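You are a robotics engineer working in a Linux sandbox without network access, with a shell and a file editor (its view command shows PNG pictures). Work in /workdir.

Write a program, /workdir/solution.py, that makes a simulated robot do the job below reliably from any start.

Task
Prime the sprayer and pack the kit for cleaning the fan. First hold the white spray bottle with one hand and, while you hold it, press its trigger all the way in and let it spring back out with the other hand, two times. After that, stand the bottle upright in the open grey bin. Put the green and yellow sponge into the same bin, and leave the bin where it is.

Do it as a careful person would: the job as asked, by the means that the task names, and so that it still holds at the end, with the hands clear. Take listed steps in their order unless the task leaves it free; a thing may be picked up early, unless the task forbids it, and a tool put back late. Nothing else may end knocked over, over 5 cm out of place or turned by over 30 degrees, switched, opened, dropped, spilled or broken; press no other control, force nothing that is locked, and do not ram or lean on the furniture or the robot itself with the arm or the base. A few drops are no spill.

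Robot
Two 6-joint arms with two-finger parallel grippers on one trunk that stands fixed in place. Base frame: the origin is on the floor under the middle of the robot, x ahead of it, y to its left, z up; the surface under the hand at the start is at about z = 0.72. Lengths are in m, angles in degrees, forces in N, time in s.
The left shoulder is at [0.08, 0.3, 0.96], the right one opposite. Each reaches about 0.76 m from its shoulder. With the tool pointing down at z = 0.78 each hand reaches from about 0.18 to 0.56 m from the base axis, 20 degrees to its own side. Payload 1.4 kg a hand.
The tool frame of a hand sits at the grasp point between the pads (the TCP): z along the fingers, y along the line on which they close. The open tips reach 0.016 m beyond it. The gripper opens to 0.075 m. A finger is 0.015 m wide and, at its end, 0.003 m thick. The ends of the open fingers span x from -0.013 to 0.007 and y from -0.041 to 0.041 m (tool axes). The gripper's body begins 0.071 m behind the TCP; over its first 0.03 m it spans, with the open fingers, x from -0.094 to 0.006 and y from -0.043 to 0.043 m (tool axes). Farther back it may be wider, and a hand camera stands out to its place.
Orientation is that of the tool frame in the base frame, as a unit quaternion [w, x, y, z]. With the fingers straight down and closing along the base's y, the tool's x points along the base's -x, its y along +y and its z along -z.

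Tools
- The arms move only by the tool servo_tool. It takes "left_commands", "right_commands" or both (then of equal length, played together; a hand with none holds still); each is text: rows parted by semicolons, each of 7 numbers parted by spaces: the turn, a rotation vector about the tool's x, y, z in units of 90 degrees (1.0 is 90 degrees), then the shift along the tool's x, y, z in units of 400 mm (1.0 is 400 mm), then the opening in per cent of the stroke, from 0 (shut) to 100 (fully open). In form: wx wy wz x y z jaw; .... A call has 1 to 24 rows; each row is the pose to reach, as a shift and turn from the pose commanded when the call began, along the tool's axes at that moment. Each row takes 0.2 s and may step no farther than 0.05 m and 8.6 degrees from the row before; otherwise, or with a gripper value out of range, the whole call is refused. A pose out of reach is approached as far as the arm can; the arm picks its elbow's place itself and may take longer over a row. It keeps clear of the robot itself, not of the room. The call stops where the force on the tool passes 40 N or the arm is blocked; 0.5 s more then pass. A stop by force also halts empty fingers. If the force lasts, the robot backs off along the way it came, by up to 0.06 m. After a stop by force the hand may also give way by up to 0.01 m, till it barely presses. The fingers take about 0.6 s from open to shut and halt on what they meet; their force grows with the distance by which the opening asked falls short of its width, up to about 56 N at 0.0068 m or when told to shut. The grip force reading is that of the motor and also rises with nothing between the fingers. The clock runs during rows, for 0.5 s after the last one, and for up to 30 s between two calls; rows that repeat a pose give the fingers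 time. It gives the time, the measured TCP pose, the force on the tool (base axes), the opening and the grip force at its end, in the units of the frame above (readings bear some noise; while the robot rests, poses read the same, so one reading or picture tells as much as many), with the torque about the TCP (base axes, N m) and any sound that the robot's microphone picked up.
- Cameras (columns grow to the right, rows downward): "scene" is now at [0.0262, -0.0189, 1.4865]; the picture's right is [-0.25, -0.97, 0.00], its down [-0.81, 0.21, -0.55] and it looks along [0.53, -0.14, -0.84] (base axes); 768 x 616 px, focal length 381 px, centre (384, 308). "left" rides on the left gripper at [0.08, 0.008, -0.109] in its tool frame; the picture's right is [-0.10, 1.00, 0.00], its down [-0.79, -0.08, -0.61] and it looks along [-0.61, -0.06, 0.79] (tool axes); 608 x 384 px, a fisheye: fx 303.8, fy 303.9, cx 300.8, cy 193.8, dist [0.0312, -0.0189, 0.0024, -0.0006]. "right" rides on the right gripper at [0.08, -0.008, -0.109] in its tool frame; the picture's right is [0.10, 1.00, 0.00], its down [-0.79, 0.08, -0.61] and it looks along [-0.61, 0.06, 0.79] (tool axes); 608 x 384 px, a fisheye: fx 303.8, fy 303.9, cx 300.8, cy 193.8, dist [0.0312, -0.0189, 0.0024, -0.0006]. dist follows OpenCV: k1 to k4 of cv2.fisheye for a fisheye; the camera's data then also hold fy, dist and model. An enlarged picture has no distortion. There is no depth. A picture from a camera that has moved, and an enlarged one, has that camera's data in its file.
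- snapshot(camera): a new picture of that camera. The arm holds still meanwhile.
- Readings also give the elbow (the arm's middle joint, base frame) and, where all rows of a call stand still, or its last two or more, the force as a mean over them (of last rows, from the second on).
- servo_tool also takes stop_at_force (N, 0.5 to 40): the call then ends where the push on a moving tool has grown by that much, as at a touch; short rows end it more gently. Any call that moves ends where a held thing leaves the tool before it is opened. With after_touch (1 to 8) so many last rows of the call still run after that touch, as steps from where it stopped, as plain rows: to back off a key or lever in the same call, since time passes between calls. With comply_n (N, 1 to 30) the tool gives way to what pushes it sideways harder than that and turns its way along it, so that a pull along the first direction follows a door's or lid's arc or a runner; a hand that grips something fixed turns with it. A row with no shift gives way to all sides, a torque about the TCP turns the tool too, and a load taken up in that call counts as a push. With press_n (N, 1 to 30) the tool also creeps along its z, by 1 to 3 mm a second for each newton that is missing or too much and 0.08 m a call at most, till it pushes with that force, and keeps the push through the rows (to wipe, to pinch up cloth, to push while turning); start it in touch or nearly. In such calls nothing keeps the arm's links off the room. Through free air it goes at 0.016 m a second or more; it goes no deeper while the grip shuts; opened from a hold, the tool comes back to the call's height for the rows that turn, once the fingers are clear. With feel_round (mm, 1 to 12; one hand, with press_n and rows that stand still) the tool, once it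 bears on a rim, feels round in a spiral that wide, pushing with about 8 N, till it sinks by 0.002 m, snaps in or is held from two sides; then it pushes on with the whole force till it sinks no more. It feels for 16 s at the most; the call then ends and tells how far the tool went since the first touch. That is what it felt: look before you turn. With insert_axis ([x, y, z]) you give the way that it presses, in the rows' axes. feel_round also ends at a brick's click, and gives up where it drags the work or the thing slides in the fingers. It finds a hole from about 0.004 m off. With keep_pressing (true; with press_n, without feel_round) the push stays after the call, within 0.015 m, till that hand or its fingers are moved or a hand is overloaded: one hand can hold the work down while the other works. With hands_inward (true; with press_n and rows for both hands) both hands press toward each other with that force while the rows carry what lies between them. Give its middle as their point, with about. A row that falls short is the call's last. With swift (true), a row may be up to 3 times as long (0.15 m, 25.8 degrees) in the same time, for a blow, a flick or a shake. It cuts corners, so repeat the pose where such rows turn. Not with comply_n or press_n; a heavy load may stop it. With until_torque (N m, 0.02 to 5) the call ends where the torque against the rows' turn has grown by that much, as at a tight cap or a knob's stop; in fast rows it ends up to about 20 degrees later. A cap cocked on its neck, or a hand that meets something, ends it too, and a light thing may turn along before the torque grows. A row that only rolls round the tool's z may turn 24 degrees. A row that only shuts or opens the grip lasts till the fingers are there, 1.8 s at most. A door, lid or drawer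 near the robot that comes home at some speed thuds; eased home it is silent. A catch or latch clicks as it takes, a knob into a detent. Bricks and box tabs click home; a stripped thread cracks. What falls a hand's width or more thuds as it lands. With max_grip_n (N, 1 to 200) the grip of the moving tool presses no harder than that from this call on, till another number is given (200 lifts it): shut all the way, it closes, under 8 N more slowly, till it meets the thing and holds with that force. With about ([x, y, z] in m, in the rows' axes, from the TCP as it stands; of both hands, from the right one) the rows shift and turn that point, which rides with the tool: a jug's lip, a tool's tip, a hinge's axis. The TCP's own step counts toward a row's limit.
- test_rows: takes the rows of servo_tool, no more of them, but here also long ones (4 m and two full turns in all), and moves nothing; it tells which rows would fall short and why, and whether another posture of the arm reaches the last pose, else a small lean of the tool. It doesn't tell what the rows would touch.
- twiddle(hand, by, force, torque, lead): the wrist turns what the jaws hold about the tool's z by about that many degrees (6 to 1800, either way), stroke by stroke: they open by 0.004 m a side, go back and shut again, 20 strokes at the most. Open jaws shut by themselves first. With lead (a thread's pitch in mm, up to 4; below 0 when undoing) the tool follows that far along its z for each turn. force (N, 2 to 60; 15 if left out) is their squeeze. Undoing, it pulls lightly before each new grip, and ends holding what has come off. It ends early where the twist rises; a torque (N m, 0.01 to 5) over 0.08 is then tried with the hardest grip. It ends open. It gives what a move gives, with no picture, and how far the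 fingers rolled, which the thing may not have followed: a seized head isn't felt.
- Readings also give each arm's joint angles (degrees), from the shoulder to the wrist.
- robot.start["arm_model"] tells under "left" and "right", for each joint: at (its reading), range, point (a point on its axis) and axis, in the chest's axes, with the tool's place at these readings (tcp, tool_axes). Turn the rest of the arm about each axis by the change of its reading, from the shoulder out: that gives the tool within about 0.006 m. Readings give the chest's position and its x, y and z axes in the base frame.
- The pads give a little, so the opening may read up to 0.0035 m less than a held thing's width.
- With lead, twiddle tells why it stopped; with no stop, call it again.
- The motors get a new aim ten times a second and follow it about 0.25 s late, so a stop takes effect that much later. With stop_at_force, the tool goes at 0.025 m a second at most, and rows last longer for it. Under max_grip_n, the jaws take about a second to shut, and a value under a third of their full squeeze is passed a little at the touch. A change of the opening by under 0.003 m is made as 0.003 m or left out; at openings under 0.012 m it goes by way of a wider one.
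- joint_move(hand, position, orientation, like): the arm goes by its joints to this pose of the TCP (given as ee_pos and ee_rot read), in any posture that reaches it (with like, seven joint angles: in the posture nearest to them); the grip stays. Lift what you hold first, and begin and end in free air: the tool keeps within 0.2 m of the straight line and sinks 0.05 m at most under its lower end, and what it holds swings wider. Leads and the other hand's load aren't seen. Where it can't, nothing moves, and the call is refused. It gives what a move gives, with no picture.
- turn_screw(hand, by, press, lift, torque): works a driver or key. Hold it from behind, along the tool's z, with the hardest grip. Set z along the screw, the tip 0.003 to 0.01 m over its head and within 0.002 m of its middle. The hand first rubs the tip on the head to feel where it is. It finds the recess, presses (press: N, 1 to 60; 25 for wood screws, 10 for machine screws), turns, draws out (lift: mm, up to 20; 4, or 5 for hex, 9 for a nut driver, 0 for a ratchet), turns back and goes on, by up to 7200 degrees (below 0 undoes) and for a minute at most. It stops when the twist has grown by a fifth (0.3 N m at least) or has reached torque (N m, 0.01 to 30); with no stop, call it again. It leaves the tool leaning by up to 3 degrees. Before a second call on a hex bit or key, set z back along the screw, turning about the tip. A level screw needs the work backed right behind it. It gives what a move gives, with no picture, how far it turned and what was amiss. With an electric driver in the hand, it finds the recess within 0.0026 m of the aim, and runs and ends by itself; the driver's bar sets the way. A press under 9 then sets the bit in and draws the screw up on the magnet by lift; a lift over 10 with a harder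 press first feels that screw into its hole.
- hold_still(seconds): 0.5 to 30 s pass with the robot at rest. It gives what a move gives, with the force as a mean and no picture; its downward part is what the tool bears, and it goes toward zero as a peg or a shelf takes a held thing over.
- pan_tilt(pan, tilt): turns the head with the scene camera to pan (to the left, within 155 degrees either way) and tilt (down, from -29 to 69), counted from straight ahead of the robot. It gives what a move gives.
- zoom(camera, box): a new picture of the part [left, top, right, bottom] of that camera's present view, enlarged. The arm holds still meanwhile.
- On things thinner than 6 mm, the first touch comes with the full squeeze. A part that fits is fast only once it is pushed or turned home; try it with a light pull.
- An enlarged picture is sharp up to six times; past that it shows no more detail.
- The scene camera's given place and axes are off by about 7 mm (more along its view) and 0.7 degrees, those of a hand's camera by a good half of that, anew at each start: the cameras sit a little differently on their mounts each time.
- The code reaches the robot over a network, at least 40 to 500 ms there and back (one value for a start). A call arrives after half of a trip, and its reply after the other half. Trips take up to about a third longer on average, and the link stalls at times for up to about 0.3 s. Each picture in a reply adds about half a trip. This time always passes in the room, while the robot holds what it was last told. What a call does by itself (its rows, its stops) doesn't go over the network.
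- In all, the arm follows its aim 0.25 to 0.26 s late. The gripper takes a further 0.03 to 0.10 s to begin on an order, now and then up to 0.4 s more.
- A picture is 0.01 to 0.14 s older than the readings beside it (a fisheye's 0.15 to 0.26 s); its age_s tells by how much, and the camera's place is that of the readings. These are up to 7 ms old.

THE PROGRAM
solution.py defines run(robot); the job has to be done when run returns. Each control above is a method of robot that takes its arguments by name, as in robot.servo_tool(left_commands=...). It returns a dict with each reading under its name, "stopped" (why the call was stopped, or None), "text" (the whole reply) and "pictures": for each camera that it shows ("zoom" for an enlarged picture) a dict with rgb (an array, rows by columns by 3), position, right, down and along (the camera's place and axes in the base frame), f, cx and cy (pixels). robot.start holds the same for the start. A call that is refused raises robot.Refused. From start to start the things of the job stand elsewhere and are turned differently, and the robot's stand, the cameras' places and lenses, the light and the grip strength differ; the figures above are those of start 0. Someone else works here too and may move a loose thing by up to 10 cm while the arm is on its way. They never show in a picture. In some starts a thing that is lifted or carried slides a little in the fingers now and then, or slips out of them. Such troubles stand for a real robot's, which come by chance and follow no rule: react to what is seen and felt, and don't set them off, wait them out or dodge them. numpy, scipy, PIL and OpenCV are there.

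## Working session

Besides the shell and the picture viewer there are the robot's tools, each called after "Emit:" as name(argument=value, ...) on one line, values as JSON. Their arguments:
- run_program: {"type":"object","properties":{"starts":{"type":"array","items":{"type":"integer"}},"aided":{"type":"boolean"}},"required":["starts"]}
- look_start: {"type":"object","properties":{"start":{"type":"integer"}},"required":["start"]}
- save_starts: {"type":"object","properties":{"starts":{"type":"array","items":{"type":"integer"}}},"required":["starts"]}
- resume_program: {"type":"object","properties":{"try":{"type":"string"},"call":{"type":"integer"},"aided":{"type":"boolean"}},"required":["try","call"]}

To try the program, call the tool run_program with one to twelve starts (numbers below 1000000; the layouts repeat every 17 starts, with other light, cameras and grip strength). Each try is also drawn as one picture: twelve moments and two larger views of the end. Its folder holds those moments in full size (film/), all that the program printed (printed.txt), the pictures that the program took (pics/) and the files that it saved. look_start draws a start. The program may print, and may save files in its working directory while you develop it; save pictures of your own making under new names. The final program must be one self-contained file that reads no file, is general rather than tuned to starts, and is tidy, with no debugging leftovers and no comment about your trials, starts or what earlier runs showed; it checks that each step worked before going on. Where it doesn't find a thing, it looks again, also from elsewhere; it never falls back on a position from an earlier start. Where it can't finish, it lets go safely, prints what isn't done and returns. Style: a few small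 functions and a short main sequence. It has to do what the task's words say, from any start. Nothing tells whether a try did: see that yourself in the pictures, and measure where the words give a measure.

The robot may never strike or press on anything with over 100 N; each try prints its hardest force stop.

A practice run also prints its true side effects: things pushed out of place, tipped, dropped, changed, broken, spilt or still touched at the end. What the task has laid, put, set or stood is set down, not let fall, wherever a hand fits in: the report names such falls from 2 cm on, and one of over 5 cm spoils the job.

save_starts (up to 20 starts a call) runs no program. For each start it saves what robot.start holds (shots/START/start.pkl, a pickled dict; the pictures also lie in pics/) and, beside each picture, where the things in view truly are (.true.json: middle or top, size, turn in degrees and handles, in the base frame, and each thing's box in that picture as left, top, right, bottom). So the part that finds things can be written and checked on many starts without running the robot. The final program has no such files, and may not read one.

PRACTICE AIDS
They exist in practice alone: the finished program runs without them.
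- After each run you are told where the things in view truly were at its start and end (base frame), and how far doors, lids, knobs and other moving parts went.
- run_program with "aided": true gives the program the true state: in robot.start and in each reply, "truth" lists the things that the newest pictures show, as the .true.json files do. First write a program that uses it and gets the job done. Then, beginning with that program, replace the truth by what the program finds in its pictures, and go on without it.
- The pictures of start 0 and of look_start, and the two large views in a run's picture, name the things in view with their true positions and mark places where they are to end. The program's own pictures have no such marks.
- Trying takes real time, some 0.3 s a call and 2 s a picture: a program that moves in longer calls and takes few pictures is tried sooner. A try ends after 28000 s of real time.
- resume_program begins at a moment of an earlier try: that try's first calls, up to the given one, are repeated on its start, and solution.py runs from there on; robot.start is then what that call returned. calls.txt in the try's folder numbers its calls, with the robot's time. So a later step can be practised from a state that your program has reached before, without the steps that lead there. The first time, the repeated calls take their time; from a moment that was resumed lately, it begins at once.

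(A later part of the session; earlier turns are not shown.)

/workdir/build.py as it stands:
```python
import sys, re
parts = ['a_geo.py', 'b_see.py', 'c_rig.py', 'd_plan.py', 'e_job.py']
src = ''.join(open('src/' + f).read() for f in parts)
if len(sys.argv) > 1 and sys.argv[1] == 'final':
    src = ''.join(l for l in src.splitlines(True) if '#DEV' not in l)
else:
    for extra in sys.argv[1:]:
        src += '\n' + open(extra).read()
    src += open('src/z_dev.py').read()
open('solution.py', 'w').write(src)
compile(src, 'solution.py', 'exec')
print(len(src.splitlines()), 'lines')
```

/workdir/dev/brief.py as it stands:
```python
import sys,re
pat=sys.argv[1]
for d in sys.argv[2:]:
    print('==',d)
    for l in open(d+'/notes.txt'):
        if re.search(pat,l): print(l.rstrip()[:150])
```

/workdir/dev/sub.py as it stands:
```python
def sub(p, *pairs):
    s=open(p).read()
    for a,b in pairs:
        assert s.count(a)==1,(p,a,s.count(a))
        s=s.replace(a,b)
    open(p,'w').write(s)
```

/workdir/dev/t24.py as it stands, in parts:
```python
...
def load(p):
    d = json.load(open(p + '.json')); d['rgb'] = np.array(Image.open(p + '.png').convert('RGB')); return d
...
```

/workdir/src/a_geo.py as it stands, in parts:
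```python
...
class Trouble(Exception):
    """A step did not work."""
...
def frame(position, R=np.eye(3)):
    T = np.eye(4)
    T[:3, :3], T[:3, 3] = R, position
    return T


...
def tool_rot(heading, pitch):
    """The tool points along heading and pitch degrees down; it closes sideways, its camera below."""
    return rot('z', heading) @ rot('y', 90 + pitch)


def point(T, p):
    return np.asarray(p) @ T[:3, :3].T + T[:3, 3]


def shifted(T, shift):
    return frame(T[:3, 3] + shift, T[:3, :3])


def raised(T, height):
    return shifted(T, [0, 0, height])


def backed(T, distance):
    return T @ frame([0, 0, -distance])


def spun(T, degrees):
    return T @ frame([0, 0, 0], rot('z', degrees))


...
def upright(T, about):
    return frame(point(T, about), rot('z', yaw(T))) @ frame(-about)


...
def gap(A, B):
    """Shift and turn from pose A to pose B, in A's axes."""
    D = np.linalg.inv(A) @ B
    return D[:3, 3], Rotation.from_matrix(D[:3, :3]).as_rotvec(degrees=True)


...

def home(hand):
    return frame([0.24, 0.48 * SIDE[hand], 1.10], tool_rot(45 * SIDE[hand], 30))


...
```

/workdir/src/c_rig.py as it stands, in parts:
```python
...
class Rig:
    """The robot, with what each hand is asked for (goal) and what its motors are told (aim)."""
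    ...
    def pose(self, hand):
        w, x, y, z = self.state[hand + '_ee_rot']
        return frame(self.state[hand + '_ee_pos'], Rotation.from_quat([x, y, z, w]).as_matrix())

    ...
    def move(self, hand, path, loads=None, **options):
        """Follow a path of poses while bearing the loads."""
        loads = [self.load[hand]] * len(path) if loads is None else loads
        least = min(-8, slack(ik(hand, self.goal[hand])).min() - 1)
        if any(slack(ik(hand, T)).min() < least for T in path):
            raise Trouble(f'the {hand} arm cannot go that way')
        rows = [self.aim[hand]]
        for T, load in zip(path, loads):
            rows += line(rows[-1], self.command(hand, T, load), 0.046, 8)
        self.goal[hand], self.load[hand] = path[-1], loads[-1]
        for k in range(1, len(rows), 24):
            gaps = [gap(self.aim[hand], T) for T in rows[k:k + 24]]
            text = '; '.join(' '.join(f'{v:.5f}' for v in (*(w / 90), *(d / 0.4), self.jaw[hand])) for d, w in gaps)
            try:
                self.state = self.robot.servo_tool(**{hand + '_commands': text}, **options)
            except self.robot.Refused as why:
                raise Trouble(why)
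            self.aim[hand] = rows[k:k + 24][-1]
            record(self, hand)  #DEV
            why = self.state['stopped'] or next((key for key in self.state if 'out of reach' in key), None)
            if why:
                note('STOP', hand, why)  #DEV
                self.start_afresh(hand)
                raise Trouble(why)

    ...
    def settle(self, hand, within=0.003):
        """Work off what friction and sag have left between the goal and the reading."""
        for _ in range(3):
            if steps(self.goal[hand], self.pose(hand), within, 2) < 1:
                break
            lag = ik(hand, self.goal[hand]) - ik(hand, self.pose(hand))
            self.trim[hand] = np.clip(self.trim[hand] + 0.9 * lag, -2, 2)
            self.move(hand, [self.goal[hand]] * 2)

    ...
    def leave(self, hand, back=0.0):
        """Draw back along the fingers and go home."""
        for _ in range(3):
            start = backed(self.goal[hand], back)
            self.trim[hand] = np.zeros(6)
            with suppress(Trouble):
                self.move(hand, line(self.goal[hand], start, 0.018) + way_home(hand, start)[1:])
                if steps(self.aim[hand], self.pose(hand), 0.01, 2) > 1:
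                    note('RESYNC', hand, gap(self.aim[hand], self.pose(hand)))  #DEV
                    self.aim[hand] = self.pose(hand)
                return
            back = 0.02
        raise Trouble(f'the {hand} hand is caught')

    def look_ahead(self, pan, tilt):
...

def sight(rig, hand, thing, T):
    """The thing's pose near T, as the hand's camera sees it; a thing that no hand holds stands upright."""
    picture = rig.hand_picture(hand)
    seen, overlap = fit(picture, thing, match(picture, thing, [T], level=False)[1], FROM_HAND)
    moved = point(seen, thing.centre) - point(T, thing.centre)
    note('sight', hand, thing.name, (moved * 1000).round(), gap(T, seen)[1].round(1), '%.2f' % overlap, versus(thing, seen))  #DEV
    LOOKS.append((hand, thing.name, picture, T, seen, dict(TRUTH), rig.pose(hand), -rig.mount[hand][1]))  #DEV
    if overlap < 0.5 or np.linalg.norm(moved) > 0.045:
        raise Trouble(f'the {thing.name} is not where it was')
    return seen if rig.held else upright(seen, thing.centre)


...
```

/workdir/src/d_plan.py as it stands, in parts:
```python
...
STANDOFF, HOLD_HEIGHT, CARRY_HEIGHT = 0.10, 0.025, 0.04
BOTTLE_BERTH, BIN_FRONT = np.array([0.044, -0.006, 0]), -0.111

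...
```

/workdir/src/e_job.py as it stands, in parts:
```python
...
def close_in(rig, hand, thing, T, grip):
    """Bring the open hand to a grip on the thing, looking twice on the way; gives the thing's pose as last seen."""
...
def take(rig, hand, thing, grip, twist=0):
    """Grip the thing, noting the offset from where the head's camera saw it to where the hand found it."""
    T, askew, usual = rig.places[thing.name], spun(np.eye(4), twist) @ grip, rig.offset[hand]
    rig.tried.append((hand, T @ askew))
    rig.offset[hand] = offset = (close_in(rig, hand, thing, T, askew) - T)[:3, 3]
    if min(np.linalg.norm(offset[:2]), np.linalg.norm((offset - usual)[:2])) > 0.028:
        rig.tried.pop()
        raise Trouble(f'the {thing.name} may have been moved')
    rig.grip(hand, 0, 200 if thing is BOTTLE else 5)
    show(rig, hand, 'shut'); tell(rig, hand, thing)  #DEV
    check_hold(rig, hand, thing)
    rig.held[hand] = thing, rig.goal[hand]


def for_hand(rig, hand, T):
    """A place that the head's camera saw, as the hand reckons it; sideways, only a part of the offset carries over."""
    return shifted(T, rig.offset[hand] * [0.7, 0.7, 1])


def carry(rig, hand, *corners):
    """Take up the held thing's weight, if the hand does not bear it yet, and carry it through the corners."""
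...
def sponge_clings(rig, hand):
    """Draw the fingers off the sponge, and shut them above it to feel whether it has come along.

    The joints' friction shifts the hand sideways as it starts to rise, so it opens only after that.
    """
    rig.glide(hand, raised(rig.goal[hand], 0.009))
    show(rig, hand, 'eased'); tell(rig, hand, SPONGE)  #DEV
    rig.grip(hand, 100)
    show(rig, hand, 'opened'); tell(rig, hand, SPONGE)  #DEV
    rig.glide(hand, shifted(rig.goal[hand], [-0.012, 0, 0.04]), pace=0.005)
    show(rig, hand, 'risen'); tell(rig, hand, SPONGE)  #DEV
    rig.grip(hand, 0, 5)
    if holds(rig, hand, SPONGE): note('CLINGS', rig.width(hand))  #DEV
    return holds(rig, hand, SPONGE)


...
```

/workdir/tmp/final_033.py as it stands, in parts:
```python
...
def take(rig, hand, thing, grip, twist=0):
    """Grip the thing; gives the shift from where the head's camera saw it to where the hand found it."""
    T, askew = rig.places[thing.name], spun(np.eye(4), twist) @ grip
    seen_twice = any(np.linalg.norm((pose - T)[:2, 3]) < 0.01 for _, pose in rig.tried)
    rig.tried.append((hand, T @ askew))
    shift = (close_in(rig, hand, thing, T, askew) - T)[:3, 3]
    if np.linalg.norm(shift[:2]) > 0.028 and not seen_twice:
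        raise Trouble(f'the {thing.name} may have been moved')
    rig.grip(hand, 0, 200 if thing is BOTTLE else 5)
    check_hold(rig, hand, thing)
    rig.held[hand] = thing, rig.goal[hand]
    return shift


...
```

```bash
cd /workdir && cat > dev/probe.py <<'EOF'
def run(robot):
    rig = Rig(robot)
    here = rig.pose('right')
    C = np.array([0.085, 0, -0.12])
    def ok(*Ts):
        rows = [gap(here, T) for T in Ts]
        return robot.test_rows(right_commands='; '.join(' '.join(f'{v:.5f}' for v in (*(w / 90), *(d / 0.4), 100)) for d, w in rows))['text']
    for y, heading, pitch in ((-0.15, 0, 53), (-0.3, 0, 58), (-0.05, 40, 55), (0.05, 60, 55), (-0.15, 0, 30)):
        out = []
        P = lambda x, z: frame([x, y, z], tool_rot(heading, pitch)) @ frame(-C)
        for x in (0.195, 0.185, 0.175, 0.165, 0.15, 0.12):
            lo, hi, why = 0.78, 0.98, ''
            for _ in range(6):
                mid = (lo + hi) / 2
                t = ok(raised(here, 0.15), P(x, 1.0), P(x, mid))
                if 'every row' not in t: lo, why = mid, 'B' if 'body' in t else 'j'
                else: hi = mid
            out.append('%.3f:%.3f%s' % (x, hi, why))
        print(y, heading, pitch, ' '.join(out))
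EOF
python build.py dev/probe.py
```

```text
1146 lines
```

Emit:
resume_program(try="runs/036_start70", call=138, aided=true)

```text
start 70: the program ran to its end; ended at 250 s after 180 calls; force stops 0; side effects: none; picture: runs/039_start70/film.png
truly, at the start (base frame, m): spray bottle middle [0.37, 0.361, 0.855], turned 100.0 degrees; spray bottle trigger middle [0.377, 0.324, 0.945], turned to -0.0 degrees (shut 0.0, open 20.0); parts bin middle [0.399, -0.14, 0.784], turned -90.0 degrees; sponge middle [0.31, 0.106, 0.736]; pivot nut middle [0.6, 0.221, 0.723], turned -70.0 degrees; pivot bolt middle [0.583, 0.189, 0.725], turned -93.0 degrees; speed knob middle [0.576, 0.15, 0.737], turned -50.0 degrees; swing cord toggle middle [0.661, -0.1, 0.725], turned -98.0 degrees; cross-head screwdriver middle [0.725, -0.044, 0.733], turned 93.0 degrees; mains cord middle [0.7, -0.079, 0.732]; front guard middle [0.793, 0.229, 0.93], turned 18.0 degrees; fan rotor middle [0.815, 0.228, 0.899], turned to 0.0 degrees (shut 0.0, open 360.0)
truly, at the end (base frame, m): spray bottle middle [0.438, -0.138, 0.863], turned -4.0 degrees; spray bottle trigger middle [0.398, -0.141, 0.952], turned to -0.0 degrees (shut 0.0, open 20.0); parts bin middle [0.399, -0.141, 0.785], turned -89.0 degrees; sponge middle [0.338, -0.149, 0.743]; swing cord toggle middle [0.661, -0.1, 0.725], turned -98.0 degrees; cross-head screwdriver middle [0.725, -0.044, 0.733], turned 93.0 degrees; mains cord middle [0.7, -0.079, 0.732]; speed knob middle [0.576, 0.15, 0.737], turned -50.0 degrees; pivot bolt middle [0.583, 0.189, 0.725], turned -93.0 degrees
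truly, parts that move: spray bottle trigger turns from 0 (shut) to 20 (open) degrees: -0 at the start, -0 to -0 on the way, -0 at the end; fan rotor turns from 0 (shut) to 360 (open) degrees: 0 at the start, 0 to 0 on the way, 0 at the end
-0.15 0 53 0.195:0.783 0.185:0.783 0.175:0.867B 0.165:0.871B 0.150:0.874B 0.120:0.874B
-0.3 0 58 0.195:0.783 0.185:0.783 0.175:0.867B 0.165:0.871B 0.150:0.874B 0.120:0.980B
-0.05 40 55 0.195:0.783 0.185:0.783 0.175:0.864B 0.165:0.871B 0.150:0.874B 0.120:0.874B
0.05 60 55 0.195:0.783 0.185:0.783 0.175:0.783 0.165:0.867B 0.150:0.883B 0.120:0.924B
-0.15 0 30 0.195:0.783 0.185:0.783 0.175:0.867B 0.165:0.871B 0.150:0.871B 0.120:0.874B
```

```bash
cd /workdir && python - <<'EOF'
exec(open('dev/sub.py').read())
sub('src/a_geo.py', ('''def home(hand):''', '''def off_base(T):
    """The pose, moved ahead where the hand's camera would meet the robot's base or shoulder."""
    x, _, z = point(T, [0.085, 0, -0.12])
    return shifted(T, [max(0, 0.189 - 0.4 * max(0, z - 0.885) - x), 0, 0])


def home(hand):'''))
sub('src/c_rig.py', ('''        loads = [self.load[hand]] * len(path) if loads is None else loads
''', '''        path = [off_base(T) for T in path]
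        loads = [self.load[hand]] * len(path) if loads is None else loads
'''),
('''        for _ in range(3):
            start = backed(self.goal[hand], back)
''', '''        for way in (back, 0.02, 0):
            start = backed(self.goal[hand], way)
'''),
('''                return
            back = 0.02
''', '''                return
'''))
EOF
sed -n '/sight right sponge/,$p' runs/036_start68/notes.txt | tail -19 | cut -c1-150; python dev/t21.py 036; python dev/t28.py 036; python dev/brief.py 'TROUBLE|RESYNC|CLING' runs/036_start7[1-5] | cut -c1-170
```

```text
191.8 sight right sponge [ 1. -1. -0.] [-0.4 -1.9  0.2] 0.98 vs truth [ 1.  4. -2.] 1
197.7 close right [ 0.468 -0.103  0.739] err [-4. -1. -3.] lead 3 w 0.075 0.0
200.7 shut right [ 0.47  -0.102  0.739] err [-2.  0. -3.] lead 2 w 0.0582 3.5
200.7       truth sponge [0.473, -0.105, 0.736] 0.752 tilt None yaw 164 trig -0.0
207.9 carried right [ 0.488 -0.334  0.811] err [-4. -1. -1.] lead 4 w 0.0582 3.0
207.9       truth sponge [0.49, -0.334, 0.807] 0.824 tilt None yaw 179 trig -0.0
213.1 down right [ 0.495 -0.333  0.744] err [ 3. -1.  3.] lead 4 w 0.0582 3.4
213.1       truth sponge [0.497, -0.333, 0.741] 0.758 tilt None yaw 179 trig -0.0
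214.3 eased right [ 0.493 -0.333  0.747] err [ 1.  0. -6.] lead 7 w 0.0582 3.5
214.3       truth sponge [0.495, -0.333, 0.743] 0.76 tilt None yaw 179 trig -0.0
216.4 opened right [ 0.493 -0.333  0.747] err [ 1. -0. -6.] lead 7 w 0.075 0.0
216.4       truth sponge [0.495, -0.332, 0.741] 0.756 tilt None yaw 179 trig -0.0
219.2 risen right [ 0.484 -0.332  0.789] err [ 4.  0. -4.] lead 4 w 0.075 0.0
219.2       truth sponge [0.495, -0.332, 0.741] 0.756 tilt None yaw 179 trig -0.0
227.4 open right [ 0.481 -0.332  0.788] err [ 1.  0. -5.] lead 5 w 0.075 0.1
227.4       truth sponge [0.496, -0.314, 0.741] 0.756 tilt None yaw 160 trig -0.0
234.1 locate bottle [ 0.6   -0.329] -3 0.78 vs truth [15.  2. -7.] -2
234.1 locate sponge [ 0.527 -0.322] 155 0.51 vs truth [31. -8. -5.] -4
234.1 locate bin [ 0.558 -0.328] 0 0.73 vs truth [ 9. 11. -0.] 0
036_start64 ideal [-8. 11.] pick [-11.  19.   2.] bottle [-3. 27.] binerr [  8. -11.] | bottle x 44 down [4. 0. 6.] z 0.741 0.757 rel [-57.   1.]
036_start65 ideal [1. 7.] pick [ 0. -5. -5.] bottle [-3. 13.] binerr [ 5. -9.] | bottle x 52 down [2. 1. 2.] z 0.741 0.759 rel [-55. -12.]
036_start66 ideal [ 13. -12.] pick [12. -5. -3.] bottle [22.  0.] binerr [-11.  13.] | bottle x 31 down [4. 1. 3.] z 0.741 0.758 rel [-64.   8.]
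036_start67 ideal [-13.   5.] pick [-10.  -8.  -5.] bottle [-7. 17.] binerr [15. -5.] | bottle x 50 down [ 1. -0.  2.] z 0.743 0.761 rel [-50. -11.]
036_start68 ideal [-11. -11.] pick [-6. -4. -1.] bottle [ 2. -3.] binerr [ 9. 11.] | bottle x 42 down [ 3. -1.  3.] z 0.741 0.758 rel [-52.   7.]
036_start69 ideal [-15.  -7.] pick [-11.  -8.  -7.] bottle [-9. -3.] binerr [13.  6.] | bottle x 45 down [ 2. -0.  4.] z 0.745 0.77 rel [-54.   1.]
036_start70 ideal [-8. -1.] pick [ -6.  -4. -11.] bottle [-1.  3.] binerr [ 6. -6.] | bottle x 39 down [ 1. -0.  2.] z 0.741 0.758 rel [-56.  -4.]
036_start71 ideal [21. 15.] pick [24. 21. -5.] bottle [13. 34.] binerr [-24. -14.] | bottle x 40 down [ 6. -1.  6.] z 0.740 0.756 rel [-62.  -2.]
036_start72 ideal [18. -3.] pick [8. 9. 9.] bottle [ 8. -3.] binerr [-14.   5.] | bottle x 43 down [9. 2. 7.] z 0.745 0.764 rel [-65.  11.]
036_start73 ideal [2. 8.] pick [-1.  5. -9.] bottle [ 4. 26.] binerr [  2. -11.] | bottle x 29 down [8. 2. 7.] z 0.748 0.775 rel [-56.  -5.]
036_start74 ideal [ 0. -4.] pick [1. 6. 1.] bottle [1. 2.] binerr [2. 4.] | bottle x 46 down [1. 1. 3.] z 0.741 0.758 rel [-58.   5.]
036_start75 ideal [ -3. -17.] pick [ -1. -24. -19.] bottle [ 6. -5.] binerr [ 5. 11.] | bottle x 45 down [5. 2. 6.] z 0.741 0.757 rel [-54.   1.]
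pick [0.2 0.9] [4.  8.2] [10. 14.]
bottle [3.  9.8] [6.8 5.8] [13. 10.]
mean [1.6 5.3] [4.8 4.8] [12.  8.]
none [0.2 0.8] [11.5  9.6] [21. 16.]
036_start64 shift [-14.  24.   2.] binerr [  8. -11.] yaw  180 above [37. -2.] 4 0.735 [ 1.  0. 11.] down [43. -3.] 3 0.723 [ 8.  1. 23.] open [44. -6.] 2 x 0.45
036_start65 shift [ 12. -13.  -4.] binerr [ 6. -8.] yaw  180 above [ 47. -18.] 3 0.760 [-2.  0. 11.] down [ 45. -19.] 2 0.723 [-4. -0.  1.] open [ 46. -20.] 2 x 0.45
036_start66 shift [16. -4. -4.] binerr [-12.  13.] yaw -179 above [31.  4.] 1 0.756 [-1.  2. 12.] down [31.  3.] 1 0.724 [-1.  2.  7.] open [30.  0.] 1 x 0.45
036_start67 shift [  0.   8. -11.] binerr [17. -5.] yaw   -2 above [45. -5.] 3 0.755 [-2. -2.  7.] down [46. -5.] 3 0.726 [-2. -1.  6.] open [42. -6.] 4 x 0.45
036_start68 shift [3. 7. 6.] binerr [ 8. 10.] yaw   -1 above [41.  8.] 2 0.758 [-2. -3. 14.] down [43.  9.] 2 0.727 [-1. -2.  9.] open [38.  9.] 4 x 0.55
036_start69 shift [-8.  4. -8.] binerr [13.  6.] yaw  177 above [40. 11.] 3 0.757 [-2.  1.  9.] down [41. 10.] 3 0.724 [-2.  1.  3.] open [41. 11.] 3 x 0.55
036_start70 shift [-6. 11. -9.] binerr [ 6. -6.] yaw  179 above [31.  2.] 5 0.745 [-3. -1.  7.] down [37.  4.] 5 0.722 [ 1.  1. 11.] open [43.  5.] 3 x 0.40
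036_start71 shift [20. 33.  5.] binerr [-25. -14.] yaw    2 above [20. -2.] 4 0.745 [-4.  1. 10.] down [23. -2.] 5 0.723 [-2.  1. 14.] open [ 35. -10.] 1 x 0.55
036_start72 shift [ 5.  2. -3.] binerr [-14.   5.] yaw  174 above [29.  4.] 2 0.742 [ 2.  1. 11.] down [38.  5.] 2 0.724 [ 5.  2. 18.] open [38.  8.] 0 x 0.45
036_start73 shift [ 4.  6. -5.] binerr [ 1. -7.] yaw -177 above [28. -8.] 2 0.757 [-2.  3. 15.] down [27. -9.] 3 0.724 [-2.  2.  8.] open [ 26. -18.] 3 x 0.60
036_start74 shift [7. 1. 0.] binerr [2. 3.] yaw  179 above [43.  1.] 1 0.753 [-1.  0. 12.] down [43.  1.] 1 0.724 [-2.  1.  9.] open [43.  1.] 1 x 0.45
036_start75 shift [ 12. -23. -15.] binerr [ 5. 12.] yaw -178 above [42. -7.] 3 0.738 [-4. -0. 11.] down [46. -7.] 2 0.723 [-0.  1. 23.] open [ 45. -10.] 3 x 0.55
1 [36.4 -1. ] [7.9 7.5] [17. 17.]
0.85 [35.8 -1.7] [8.4 7.2] [19. 14.]
0.7 [35.1 -2.4] [9.1 7.5] [22. 12.]
0.55 [34.5 -3.1] [10.   8.4] [24. 14.]
== runs/036_start71
 45.8 TROUBLE stopped in row 9 (left hand): the held thing left the tool; the commanded pose is now the measured one
 86.1 TROUBLE stopped in row 9 (left hand): the held thing left the tool; the commanded pose is now the measured one
112.5 TROUBLE the bottle is not where it was
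174.8 TROUBLE the bottle is not where it was
201.8 TROUBLE the bottle may have been moved
== runs/036_start72
 38.7 TROUBLE stopped in row 12 (left hand): the held thing left the tool; the commanded pose is now the measured one
== runs/036_start73
== runs/036_start74
 36.1 TROUBLE stopped in row 10 (left hand): the held thing left the tool; the commanded pose is now the measured one
== runs/036_start75
```

```bash
cd /workdir && python - <<'EOF'
import glob, cv2, numpy as np, pickle
rows = []
for r in ('036_start68', '032_start34', '035_start55'):
    f = sorted(glob.glob(f'runs/{r}/pics/*_right.png'))[-3:]
    rows.append(np.hstack([cv2.resize(cv2.imread(p), (456, 288)) for p in f]))
    L = pickle.load(open(f'runs/{r}/log.pkl', 'rb'))
    for l in L[-7:]:
        t = {x['name']: x for x in l.get('truth') or []}
        print(r, l['time_s'], l['right_ee_pos'], l['right_width'], l['right_grasp_force'], l['right_wrist_force'], [(t[n]['centre'], t[n].get('yaw')) for n in ('sponge', 'parts bin') if n in t])
cv2.imwrite('tmp/m.png', np.clip(np.vstack(rows) * 1.6, 0, 255).astype(np.uint8))
EOF
sed -n '1,/check bin/p' runs/036_start71/notes.txt | grep -vE 'pinch|holder|trigger|truth bottle|locate (sponge|bin)' | cut -c1-150
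```

```text
036_start68 214.3 [0.4931, -0.3325, 0.7467] 0.0582 3.5 [2.1, -0.3, -1.0] [([0.495, -0.333, 0.743], None), ([0.549, -0.34, 0.783], -90.0)]
036_start68 216.4 [0.4932, -0.3328, 0.7465] 0.075 0.0 [-0.4, -0.6, 0.1] [([0.495, -0.332, 0.741], None), ([0.549, -0.34, 0.783], -90.0)]
036_start68 219.2 [0.4844, -0.3324, 0.7894] 0.075 0.0 [3.3, -1.4, -1.4] [([0.495, -0.332, 0.741], None), ([0.549, -0.34, 0.783], -90.0)]
036_start68 225.6 [0.4816, -0.3319, 0.7883] 0.0001 0.1 [2.9, -0.9, -1.6] [([0.495, -0.332, 0.741], None), ([0.549, -0.34, 0.783], -90.0)]
036_start68 227.4 [0.4815, -0.3323, 0.7884] 0.075 0.1 [1.8, -0.5, -2.4] [([0.496, -0.314, 0.741], None), ([0.549, -0.34, 0.783], -90.0)]
036_start68 232.9 [0.2802, -0.4307, 1.1037] 0.075 0.0 [1.1, 1.5, 0.8] [([0.496, -0.314, 0.741], None), ([0.549, -0.339, 0.783], -90.0)]
036_start68 234.1 [0.2375, -0.4799, 1.0997] 0.075 0.0 [2.7, 0.4, 3.1] [([0.496, -0.314, 0.741], None), ([0.549, -0.339, 0.783], -90.0)]
032_start34 225.7 [0.4944, -0.3275, 0.7486] 0.058 3.1 [3.6, -0.6, -3.8] [([0.49, -0.328, 0.742], None), ([0.549, -0.339, 0.783], -90.0)]
032_start34 227.5 [0.4941, -0.3286, 0.7486] 0.075 0.0 [3.2, 0.0, -2.4] [([0.488, -0.324, 0.74], None), ([0.545, -0.338, 0.782], -91.0)]
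032_start34 230.5 [0.4846, -0.3276, 0.7901] 0.075 0.0 [2.9, -0.5, -1.6] [([0.481, -0.32, 0.752], None), ([0.545, -0.338, 0.782], -91.0)]
032_start34 237.3 [0.483, -0.3265, 0.7908] 0.0 0.0 [1.9, -0.6, -1.4] [([0.483, -0.326, 0.74], None), ([0.545, -0.338, 0.782], -91.0)]
032_start34 239.2 [0.483, -0.3267, 0.7909] 0.0747 0.1 [2.9, -0.4, -1.5] [([0.486, -0.309, 0.74], None), ([0.545, -0.337, 0.782], -91.0)]
032_start34 244.8 [0.283, -0.4296, 1.1041] 0.0747 0.0 [0.6, 1.0, 3.7] [([0.486, -0.309, 0.74], None), ([0.545, -0.337, 0.782], -91.0)]
032_start34 246.1 [0.2403, -0.4792, 1.1009] 0.0747 0.0 [1.3, -1.0, 2.6] [([0.486, -0.309, 0.74], None), ([0.545, -0.337, 0.782], -91.0)]
035_start55 220.4 [0.3842, -0.2218, 0.7525] 0.0547 4.6 [-0.3, -0.1, -1.7] [([0.377, -0.224, 0.742], None), ([0.439, -0.238, 0.785], -89.0)]
035_start55 222.2 [0.3819, -0.2234, 0.7517] 0.0749 0.1 [-1.1, -0.3, -1.9] [([0.373, -0.219, 0.742], None), ([0.434, -0.233, 0.785], -91.0)]
035_start55 225.2 [0.3766, -0.2228, 0.7946] 0.0749 0.0 [3.8, -0.9, -4.8] [([0.37, -0.22, 0.743], None), ([0.434, -0.235, 0.785], -92.0)]
035_start55 231.7 [0.374, -0.2216, 0.7938] 0.0 0.1 [1.4, 0.4, -1.4] [([0.37, -0.22, 0.743], None), ([0.434, -0.235, 0.785], -92.0)]
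035_start55 233.6 [0.374, -0.222, 0.7938] 0.0751 0.1 [1.9, -0.6, -1.0] [([0.371, -0.209, 0.744], None), ([0.433, -0.233, 0.785], -92.0)]
035_start55 239.2 [0.2935, -0.4007, 1.0999] 0.0751 0.0 [2.1, 0.2, 2.7] [([0.372, -0.203, 0.744], None), ([0.433, -0.233, 0.785], -92.0)]
035_start55 240.6 [0.241, -0.4775, 1.1014] 0.0751 0.1 [1.6, -0.4, 2.6] [([0.372, -0.203, 0.744], None), ([0.433, -0.233, 0.785], -92.0)]
  5.1 mount left [ 2.8  2.7 -0.8] 0.90
 10.9 mount right [-0.3  0.3 -2.8] 0.94
 10.9 locate bottle [ 0.551 -0.016] 99 0.78 vs truth [-20. -16.   0.] 2
 10.9 final grip bottle inf pitch 30
 10.9 relay bottle left pitch 30 twist 0 [0.444 0.045] 90
 30.5 sight left bottle [19.  5.  2.] [ 0.7  2.1 -2.4] 0.89 vs truth [ -1. -11.   2.] -0
 32.9 sight left bottle [-2.  4.  1.] [ 0.5  2.  -0.2] 0.89 vs truth [-4. -7.  3.] -0
 40.6 close left [ 0.566 -0.007  0.977] err [-1.  0.  2.] lead 7 w 0.0751 0.1
 42.6 shut left [ 0.567 -0.007  0.976] err [ 0. -0. -0.] lead 5 w 0.024 59.8
 45.8 STOP left stopped in row 9 (left hand): the held thing left the tool; the commanded pose is now the measured one
 45.8 TROUBLE stopped in row 9 (left hand): the held thing left the tool; the commanded pose is now the measured one
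 56.7 locate bottle [ 0.551 -0.017] 98 0.78 vs truth [-20. -17.   0.] 2
 56.7 final grip bottle inf pitch 30
 56.7 relay bottle left pitch 30 twist 0 [0.444 0.045] 90
 74.3 sight left bottle [19.  7.  3.] [ 0.5  1.7 -2. ] 0.89 vs truth [ -1. -11.   3.] -0
 76.9 sight left bottle [-2.  1.  0.] [ 0.7  2.4 -0.4] 0.87 vs truth [-3. -9.  4.] -1
 81.0 close left [ 0.567 -0.008  0.976] err [-0.  1. -0.] lead 1 w 0.0748 0.1
 83.0 shut left [ 0.568 -0.009  0.978] err [ 1. -0.  1.] lead 2 w 0.024 59.8
 86.1 STOP left stopped in row 9 (left hand): the held thing left the tool; the commanded pose is now the measured one
 86.1 TROUBLE stopped in row 9 (left hand): the held thing left the tool; the commanded pose is now the measured one
 97.0 locate bottle [ 0.55  -0.017] 98 0.78 vs truth [-20. -17.   0.] 2
 97.0 final grip bottle inf pitch 30
 97.0 relay bottle right pitch 30 twist -12 [0.444 0.02 ] -15
112.5 sight right bottle [26. 37.  6.] [ 0.4 -3.2 -3.3] 0.91 vs truth [ 6. 20.  6.] -2
112.5 TROUBLE the bottle is not where it was
121.6 locate bottle [ 0.55  -0.017] 98 0.78 vs truth [-20. -17.   0.] 2
121.6 final grip bottle inf pitch 30
121.6 relay bottle left pitch 35 twist 12 [0.444 0.045] 90
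138.2 mount left [ 2.3  2.5 -1.4] 0.90
138.2 sight left bottle [22.  5.  0.] [ 1.1  0.8 -2.1] 0.91 vs truth [  2. -12.   0.] -0
140.6 sight left bottle [-3. -1. -0.] [ 1.3  0.7 -0.5] 0.90 vs truth [ -0. -14.   0.] -1
145.8 close left [ 0.569 -0.014  0.974] err [-0.  0.  1.] lead 3 w 0.0748 0.2
147.8 shut left [ 0.57  -0.014  0.975] err [ 0. -0.  1.] lead 3 w 0.024 59.9
152.6 carried left [0.459 0.046 0.998] err [ 1. -1. -0.] lead 46 w 0.024 59.9
156.4 down left [0.457 0.047 0.973] err [-1. -0.  4.] lead 4 w 0.024 59.7
158.6 open left [0.456 0.047 0.971] err [-2. -0. -1.] lead 2 w 0.0748 0.0
167.1 locate bottle [0.443 0.042] 90 0.81 vs truth [-16. -16.   0.] 1
167.1 final grip bottle 0.050 pitch 45
174.8 sight right bottle [24. 38.  7.] [ 0.4 -3.8 -2.8] 0.90 vs truth [ 9. 21.  7.] -2
174.8 TROUBLE the bottle is not where it was
183.9 locate bottle [0.444 0.042] 90 0.81 vs truth [-16. -16.   0.] 1
183.9 final grip bottle 0.062 pitch 45
191.6 sight right bottle [24. 37.  7.] [ 0.5 -3.9 -3.4] 0.90 vs truth [ 8. 20.  7.] -2
194.4 sight right bottle [-3. -3. -2.] [ 0.6 -4.  -0.6] 0.92 vs truth [ 5. 17.  5.] -3
201.8 close right [0.461 0.073 0.979] err [-2. -2.  1.] lead 5 w 0.0751 0.0
201.8 TROUBLE the bottle may have been moved
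212.4 locate bottle [0.444 0.042] 90 0.81 vs truth [-16. -16.   0.] 1
212.4 final grip bottle 0.062 pitch 45
220.2 sight right bottle [22. 36.  7.] [ 0.3 -4.  -3.1] 0.89 vs truth [ 7. 20.  7.] -2
223.0 sight right bottle [-2. -3. -2.] [ 0.6 -4.1 -0.5] 0.92 vs truth [ 5. 17.  6.] -3
234.0 close right [0.463 0.076 0.974] err [-0. -0. -4.] lead 7 w 0.0751 0.1
236.0 shut right [0.459 0.077 0.975] err [-4.  1. -3.] lead 7 w 0.024 60.0
242.6 carried right [ 0.604 -0.078  1.015] err [-4.  4. 12.] lead 58 w 0.0238 60.1
242.6 prime at [ 0.607 -0.075  0.762] 46 [-30.  47.  91. -47. -15.   1.]
250.1 mount left [ 2.1  2.  -0.3] 0.90
250.1 sight left bottle [ -2. -22.  -0.] [-2.8 -0.1  1.6] 0.86 vs truth [ -0. -11.  14.] 0
252.8 mount left [ 1.6  2.1 -0.5] 0.94
252.8 sight left bottle [-1.  2.  0.] [-2.   0.2 -0.8] 0.87 vs truth [-1. -8. 15.] -1
258.2 close left [ 0.61  -0.082  0.957] err [-0.  1. -1.] lead 4 w 0.0748 0.2
287.8 check bin [20.  3.  0.] [ 0.  0. -5.] 0.67
```

View /workdir/tmp/m.png

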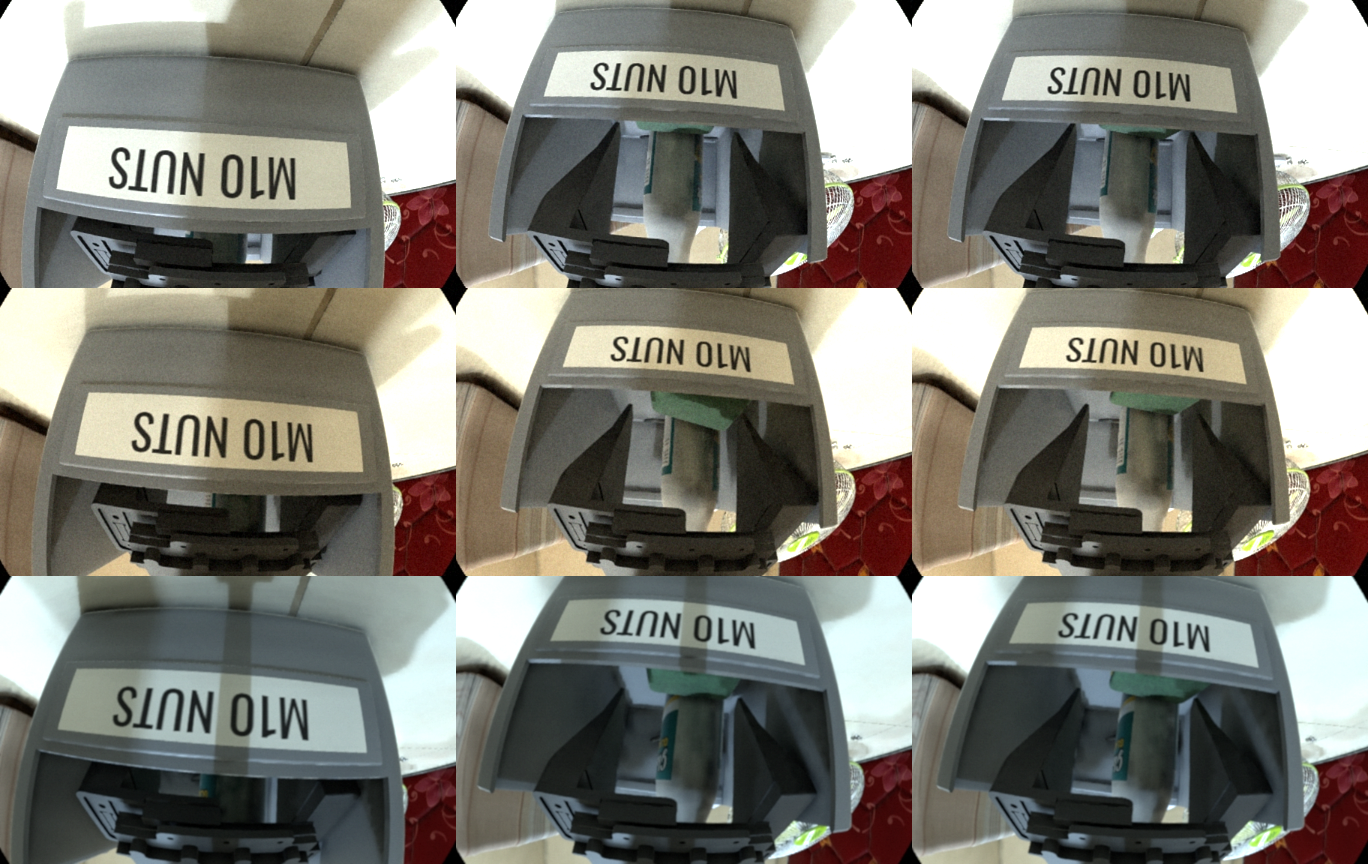

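```bash
cd /workdir && sed -n '/^def sight/,/^def trigger_seen/p' src/c_rig.py && python - <<'EOF'
exec(open('dev/sub.py').read())
sub('src/c_rig.py', ('''def sight(rig, hand, thing, T):
    """The thing's pose near T, as the hand's camera sees it; a thing that no hand holds stands upright."""
''', '''def sight(rig, hand, thing, T):
    """The thing's pose near T, as the hand's camera sees it."""
'''),
('''    moved = point(seen, thing.centre) - point(T, thing.centre)
''', '''    moved = point(seen, thing.centre) - point(T, thing.centre)  #DEV
'''),
('''    if overlap < 0.5 or np.linalg.norm(moved) > 0.045:
        raise Trouble(f'the {thing.name} is not where it was')
    return seen if rig.held else upright(seen, thing.centre)
''', '''    if overlap < 0.5:
        raise Trouble(f'the {thing.name} is not where it was')
    return seen if rig.held else standing(rig, hand, thing, seen)


def standing(rig, hand, thing, seen):
    """The seen pose set upright. Notes its offset from the head's view; a large one has to show twice to be trusted."""
    T, usual = upright(seen, thing.centre), rig.offset[hand]
    rig.offset[hand] = offset = (T - rig.places[thing.name])[:3, 3]
    if min(np.linalg.norm(offset[:2]), np.linalg.norm((offset - usual)[:2])) > 0.028:
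        rig.tried.pop()
        raise Trouble(f'the {thing.name} may have been moved')
    return T


def for_hand(rig, hand, T):
    """A place that the head's camera saw, as the hand reckons it; sideways, only a part of the offset carries over."""
    return shifted(T, rig.offset[hand] * [0.85, 0.65, 1])
'''))
sub('src/e_job.py', ('''    """Grip the thing, noting the offset from where the head's camera saw it to where the hand found it."""
    T, askew, usual = rig.places[thing.name], spun(np.eye(4), twist) @ grip, rig.offset[hand]
    rig.tried.append((hand, T @ askew))
    rig.offset[hand] = offset = (close_in(rig, hand, thing, T, askew) - T)[:3, 3]
    if min(np.linalg.norm(offset[:2]), np.linalg.norm((offset - usual)[:2])) > 0.028:
        rig.tried.pop()
        raise Trouble(f'the {thing.name} may have been moved')
''', '''    T, askew = rig.places[thing.name], spun(np.eye(4), twist) @ grip
    rig.tried.append((hand, T @ askew))
    close_in(rig, hand, thing, T, askew)
'''),
('''def for_hand(rig, hand, T):
    """A place that the head's camera saw, as the hand reckons it; sideways, only a part of the offset carries over."""
    return shifted(T, rig.offset[hand] * [0.7, 0.7, 1])


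''', ''),
('[-0.012, 0, 0.04]), pace=0.005)', '[-0.015, 0, 0.055]), pace=0.005)'))
sub('src/d_plan.py', ('np.array([0.044, -0.006, 0])', 'np.array([0.043, -0.005, 0])'))
EOF
python build.py dev/primed.py; grep -nE ' (1[5-9][0-9])\.[0-9] s' runs/036_start68/calls.txt | tr '\n' ';'; grep -nE 'locate bottle' runs/036_start68/notes.txt; grep -E ' 18[0-5]\.' runs/036_start70/calls.txt; cat dev/primed.py
```

```text
def sight(rig, hand, thing, T):
    """The thing's pose near T, as the hand's camera sees it; a thing that no hand holds stands upright."""
    picture = rig.hand_picture(hand)
    seen, overlap = fit(picture, thing, match(picture, thing, [T], level=False)[1], FROM_HAND)
    moved = point(seen, thing.centre) - point(T, thing.centre)
    note('sight', hand, thing.name, (moved * 1000).round(), gap(T, seen)[1].round(1), '%.2f' % overlap, versus(thing, seen))  #DEV
    LOOKS.append((hand, thing.name, picture, T, seen, dict(TRUTH), rig.pose(hand), -rig.mount[hand][1]))  #DEV
    if overlap < 0.5 or np.linalg.norm(moved) > 0.045:
        raise Trouble(f'the {thing.name} is not where it was')
    return seen if rig.held else upright(seen, thing.centre)


def trigger_seen_off(rig, T, pull):
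1144 lines
93:93 151.9 s servo_tool;94:94 151.9 s snapshot;95:95 156.5 s servo_tool;96:96 156.5 s snapshot;97:97 159.7 s servo_tool;98:98 159.8 s snapshot;99:99 160.9 s servo_tool;100:100 161.0 s snapshot;101:101 162.6 s servo_tool;102:102 162.6 s snapshot;103:103 165.4 s servo_tool;104:104 165.4 s snapshot;105:105 172.0 s servo_tool;106:106 173.8 s servo_tool;107:107 173.8 s snapshot;108:108 179.2 s servo_tool;109:109 182.2 s servo_tool;110:110 182.2 s snapshot;111:111 182.4 s zoom;112:112 182.7 s zoom;113:113 183.0 s zoom;114:114 188.4 s servo_tool;115:115 190.2 s servo_tool;116:116 190.2 s snapshot;117:117 191.8 s servo_tool;118:118 191.9 s snapshot;119:119 193.3 s servo_tool;120:120 194.3 s servo_tool;121:121 195.2 s servo_tool;122:122 196.2 s servo_tool;123:123 197.7 s servo_tool;3: 10.2 locate bottle [0.631 0.114] -166 0.86 vs truth [5. 8. 0.] -1
21: 51.7 locate bottle [0.479 0.056] 92 0.83 vs truth [8. 9. 0.] 2
63:127.9 locate bottle [ 0.6   -0.329] -2 0.77 vs truth [14.  2. -7.] -1
85:182.2 locate bottle [ 0.6   -0.329] -2 0.78 vs truth [14.  2. -7.] -1
106:234.1 locate bottle [ 0.6   -0.329] -3 0.78 vs truth [15.  2. -7.] -2
108 181.6 s servo_tool
109 184.7 s servo_tool
110 184.8 s snapshot
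111 185.0 s zoom
112 185.3 s zoom
113 185.7 s zoom

_init = Rig.__init__
def _primed(self, robot):
    _init(self, robot); self.presses = 2
Rig.__init__ = _primed
```

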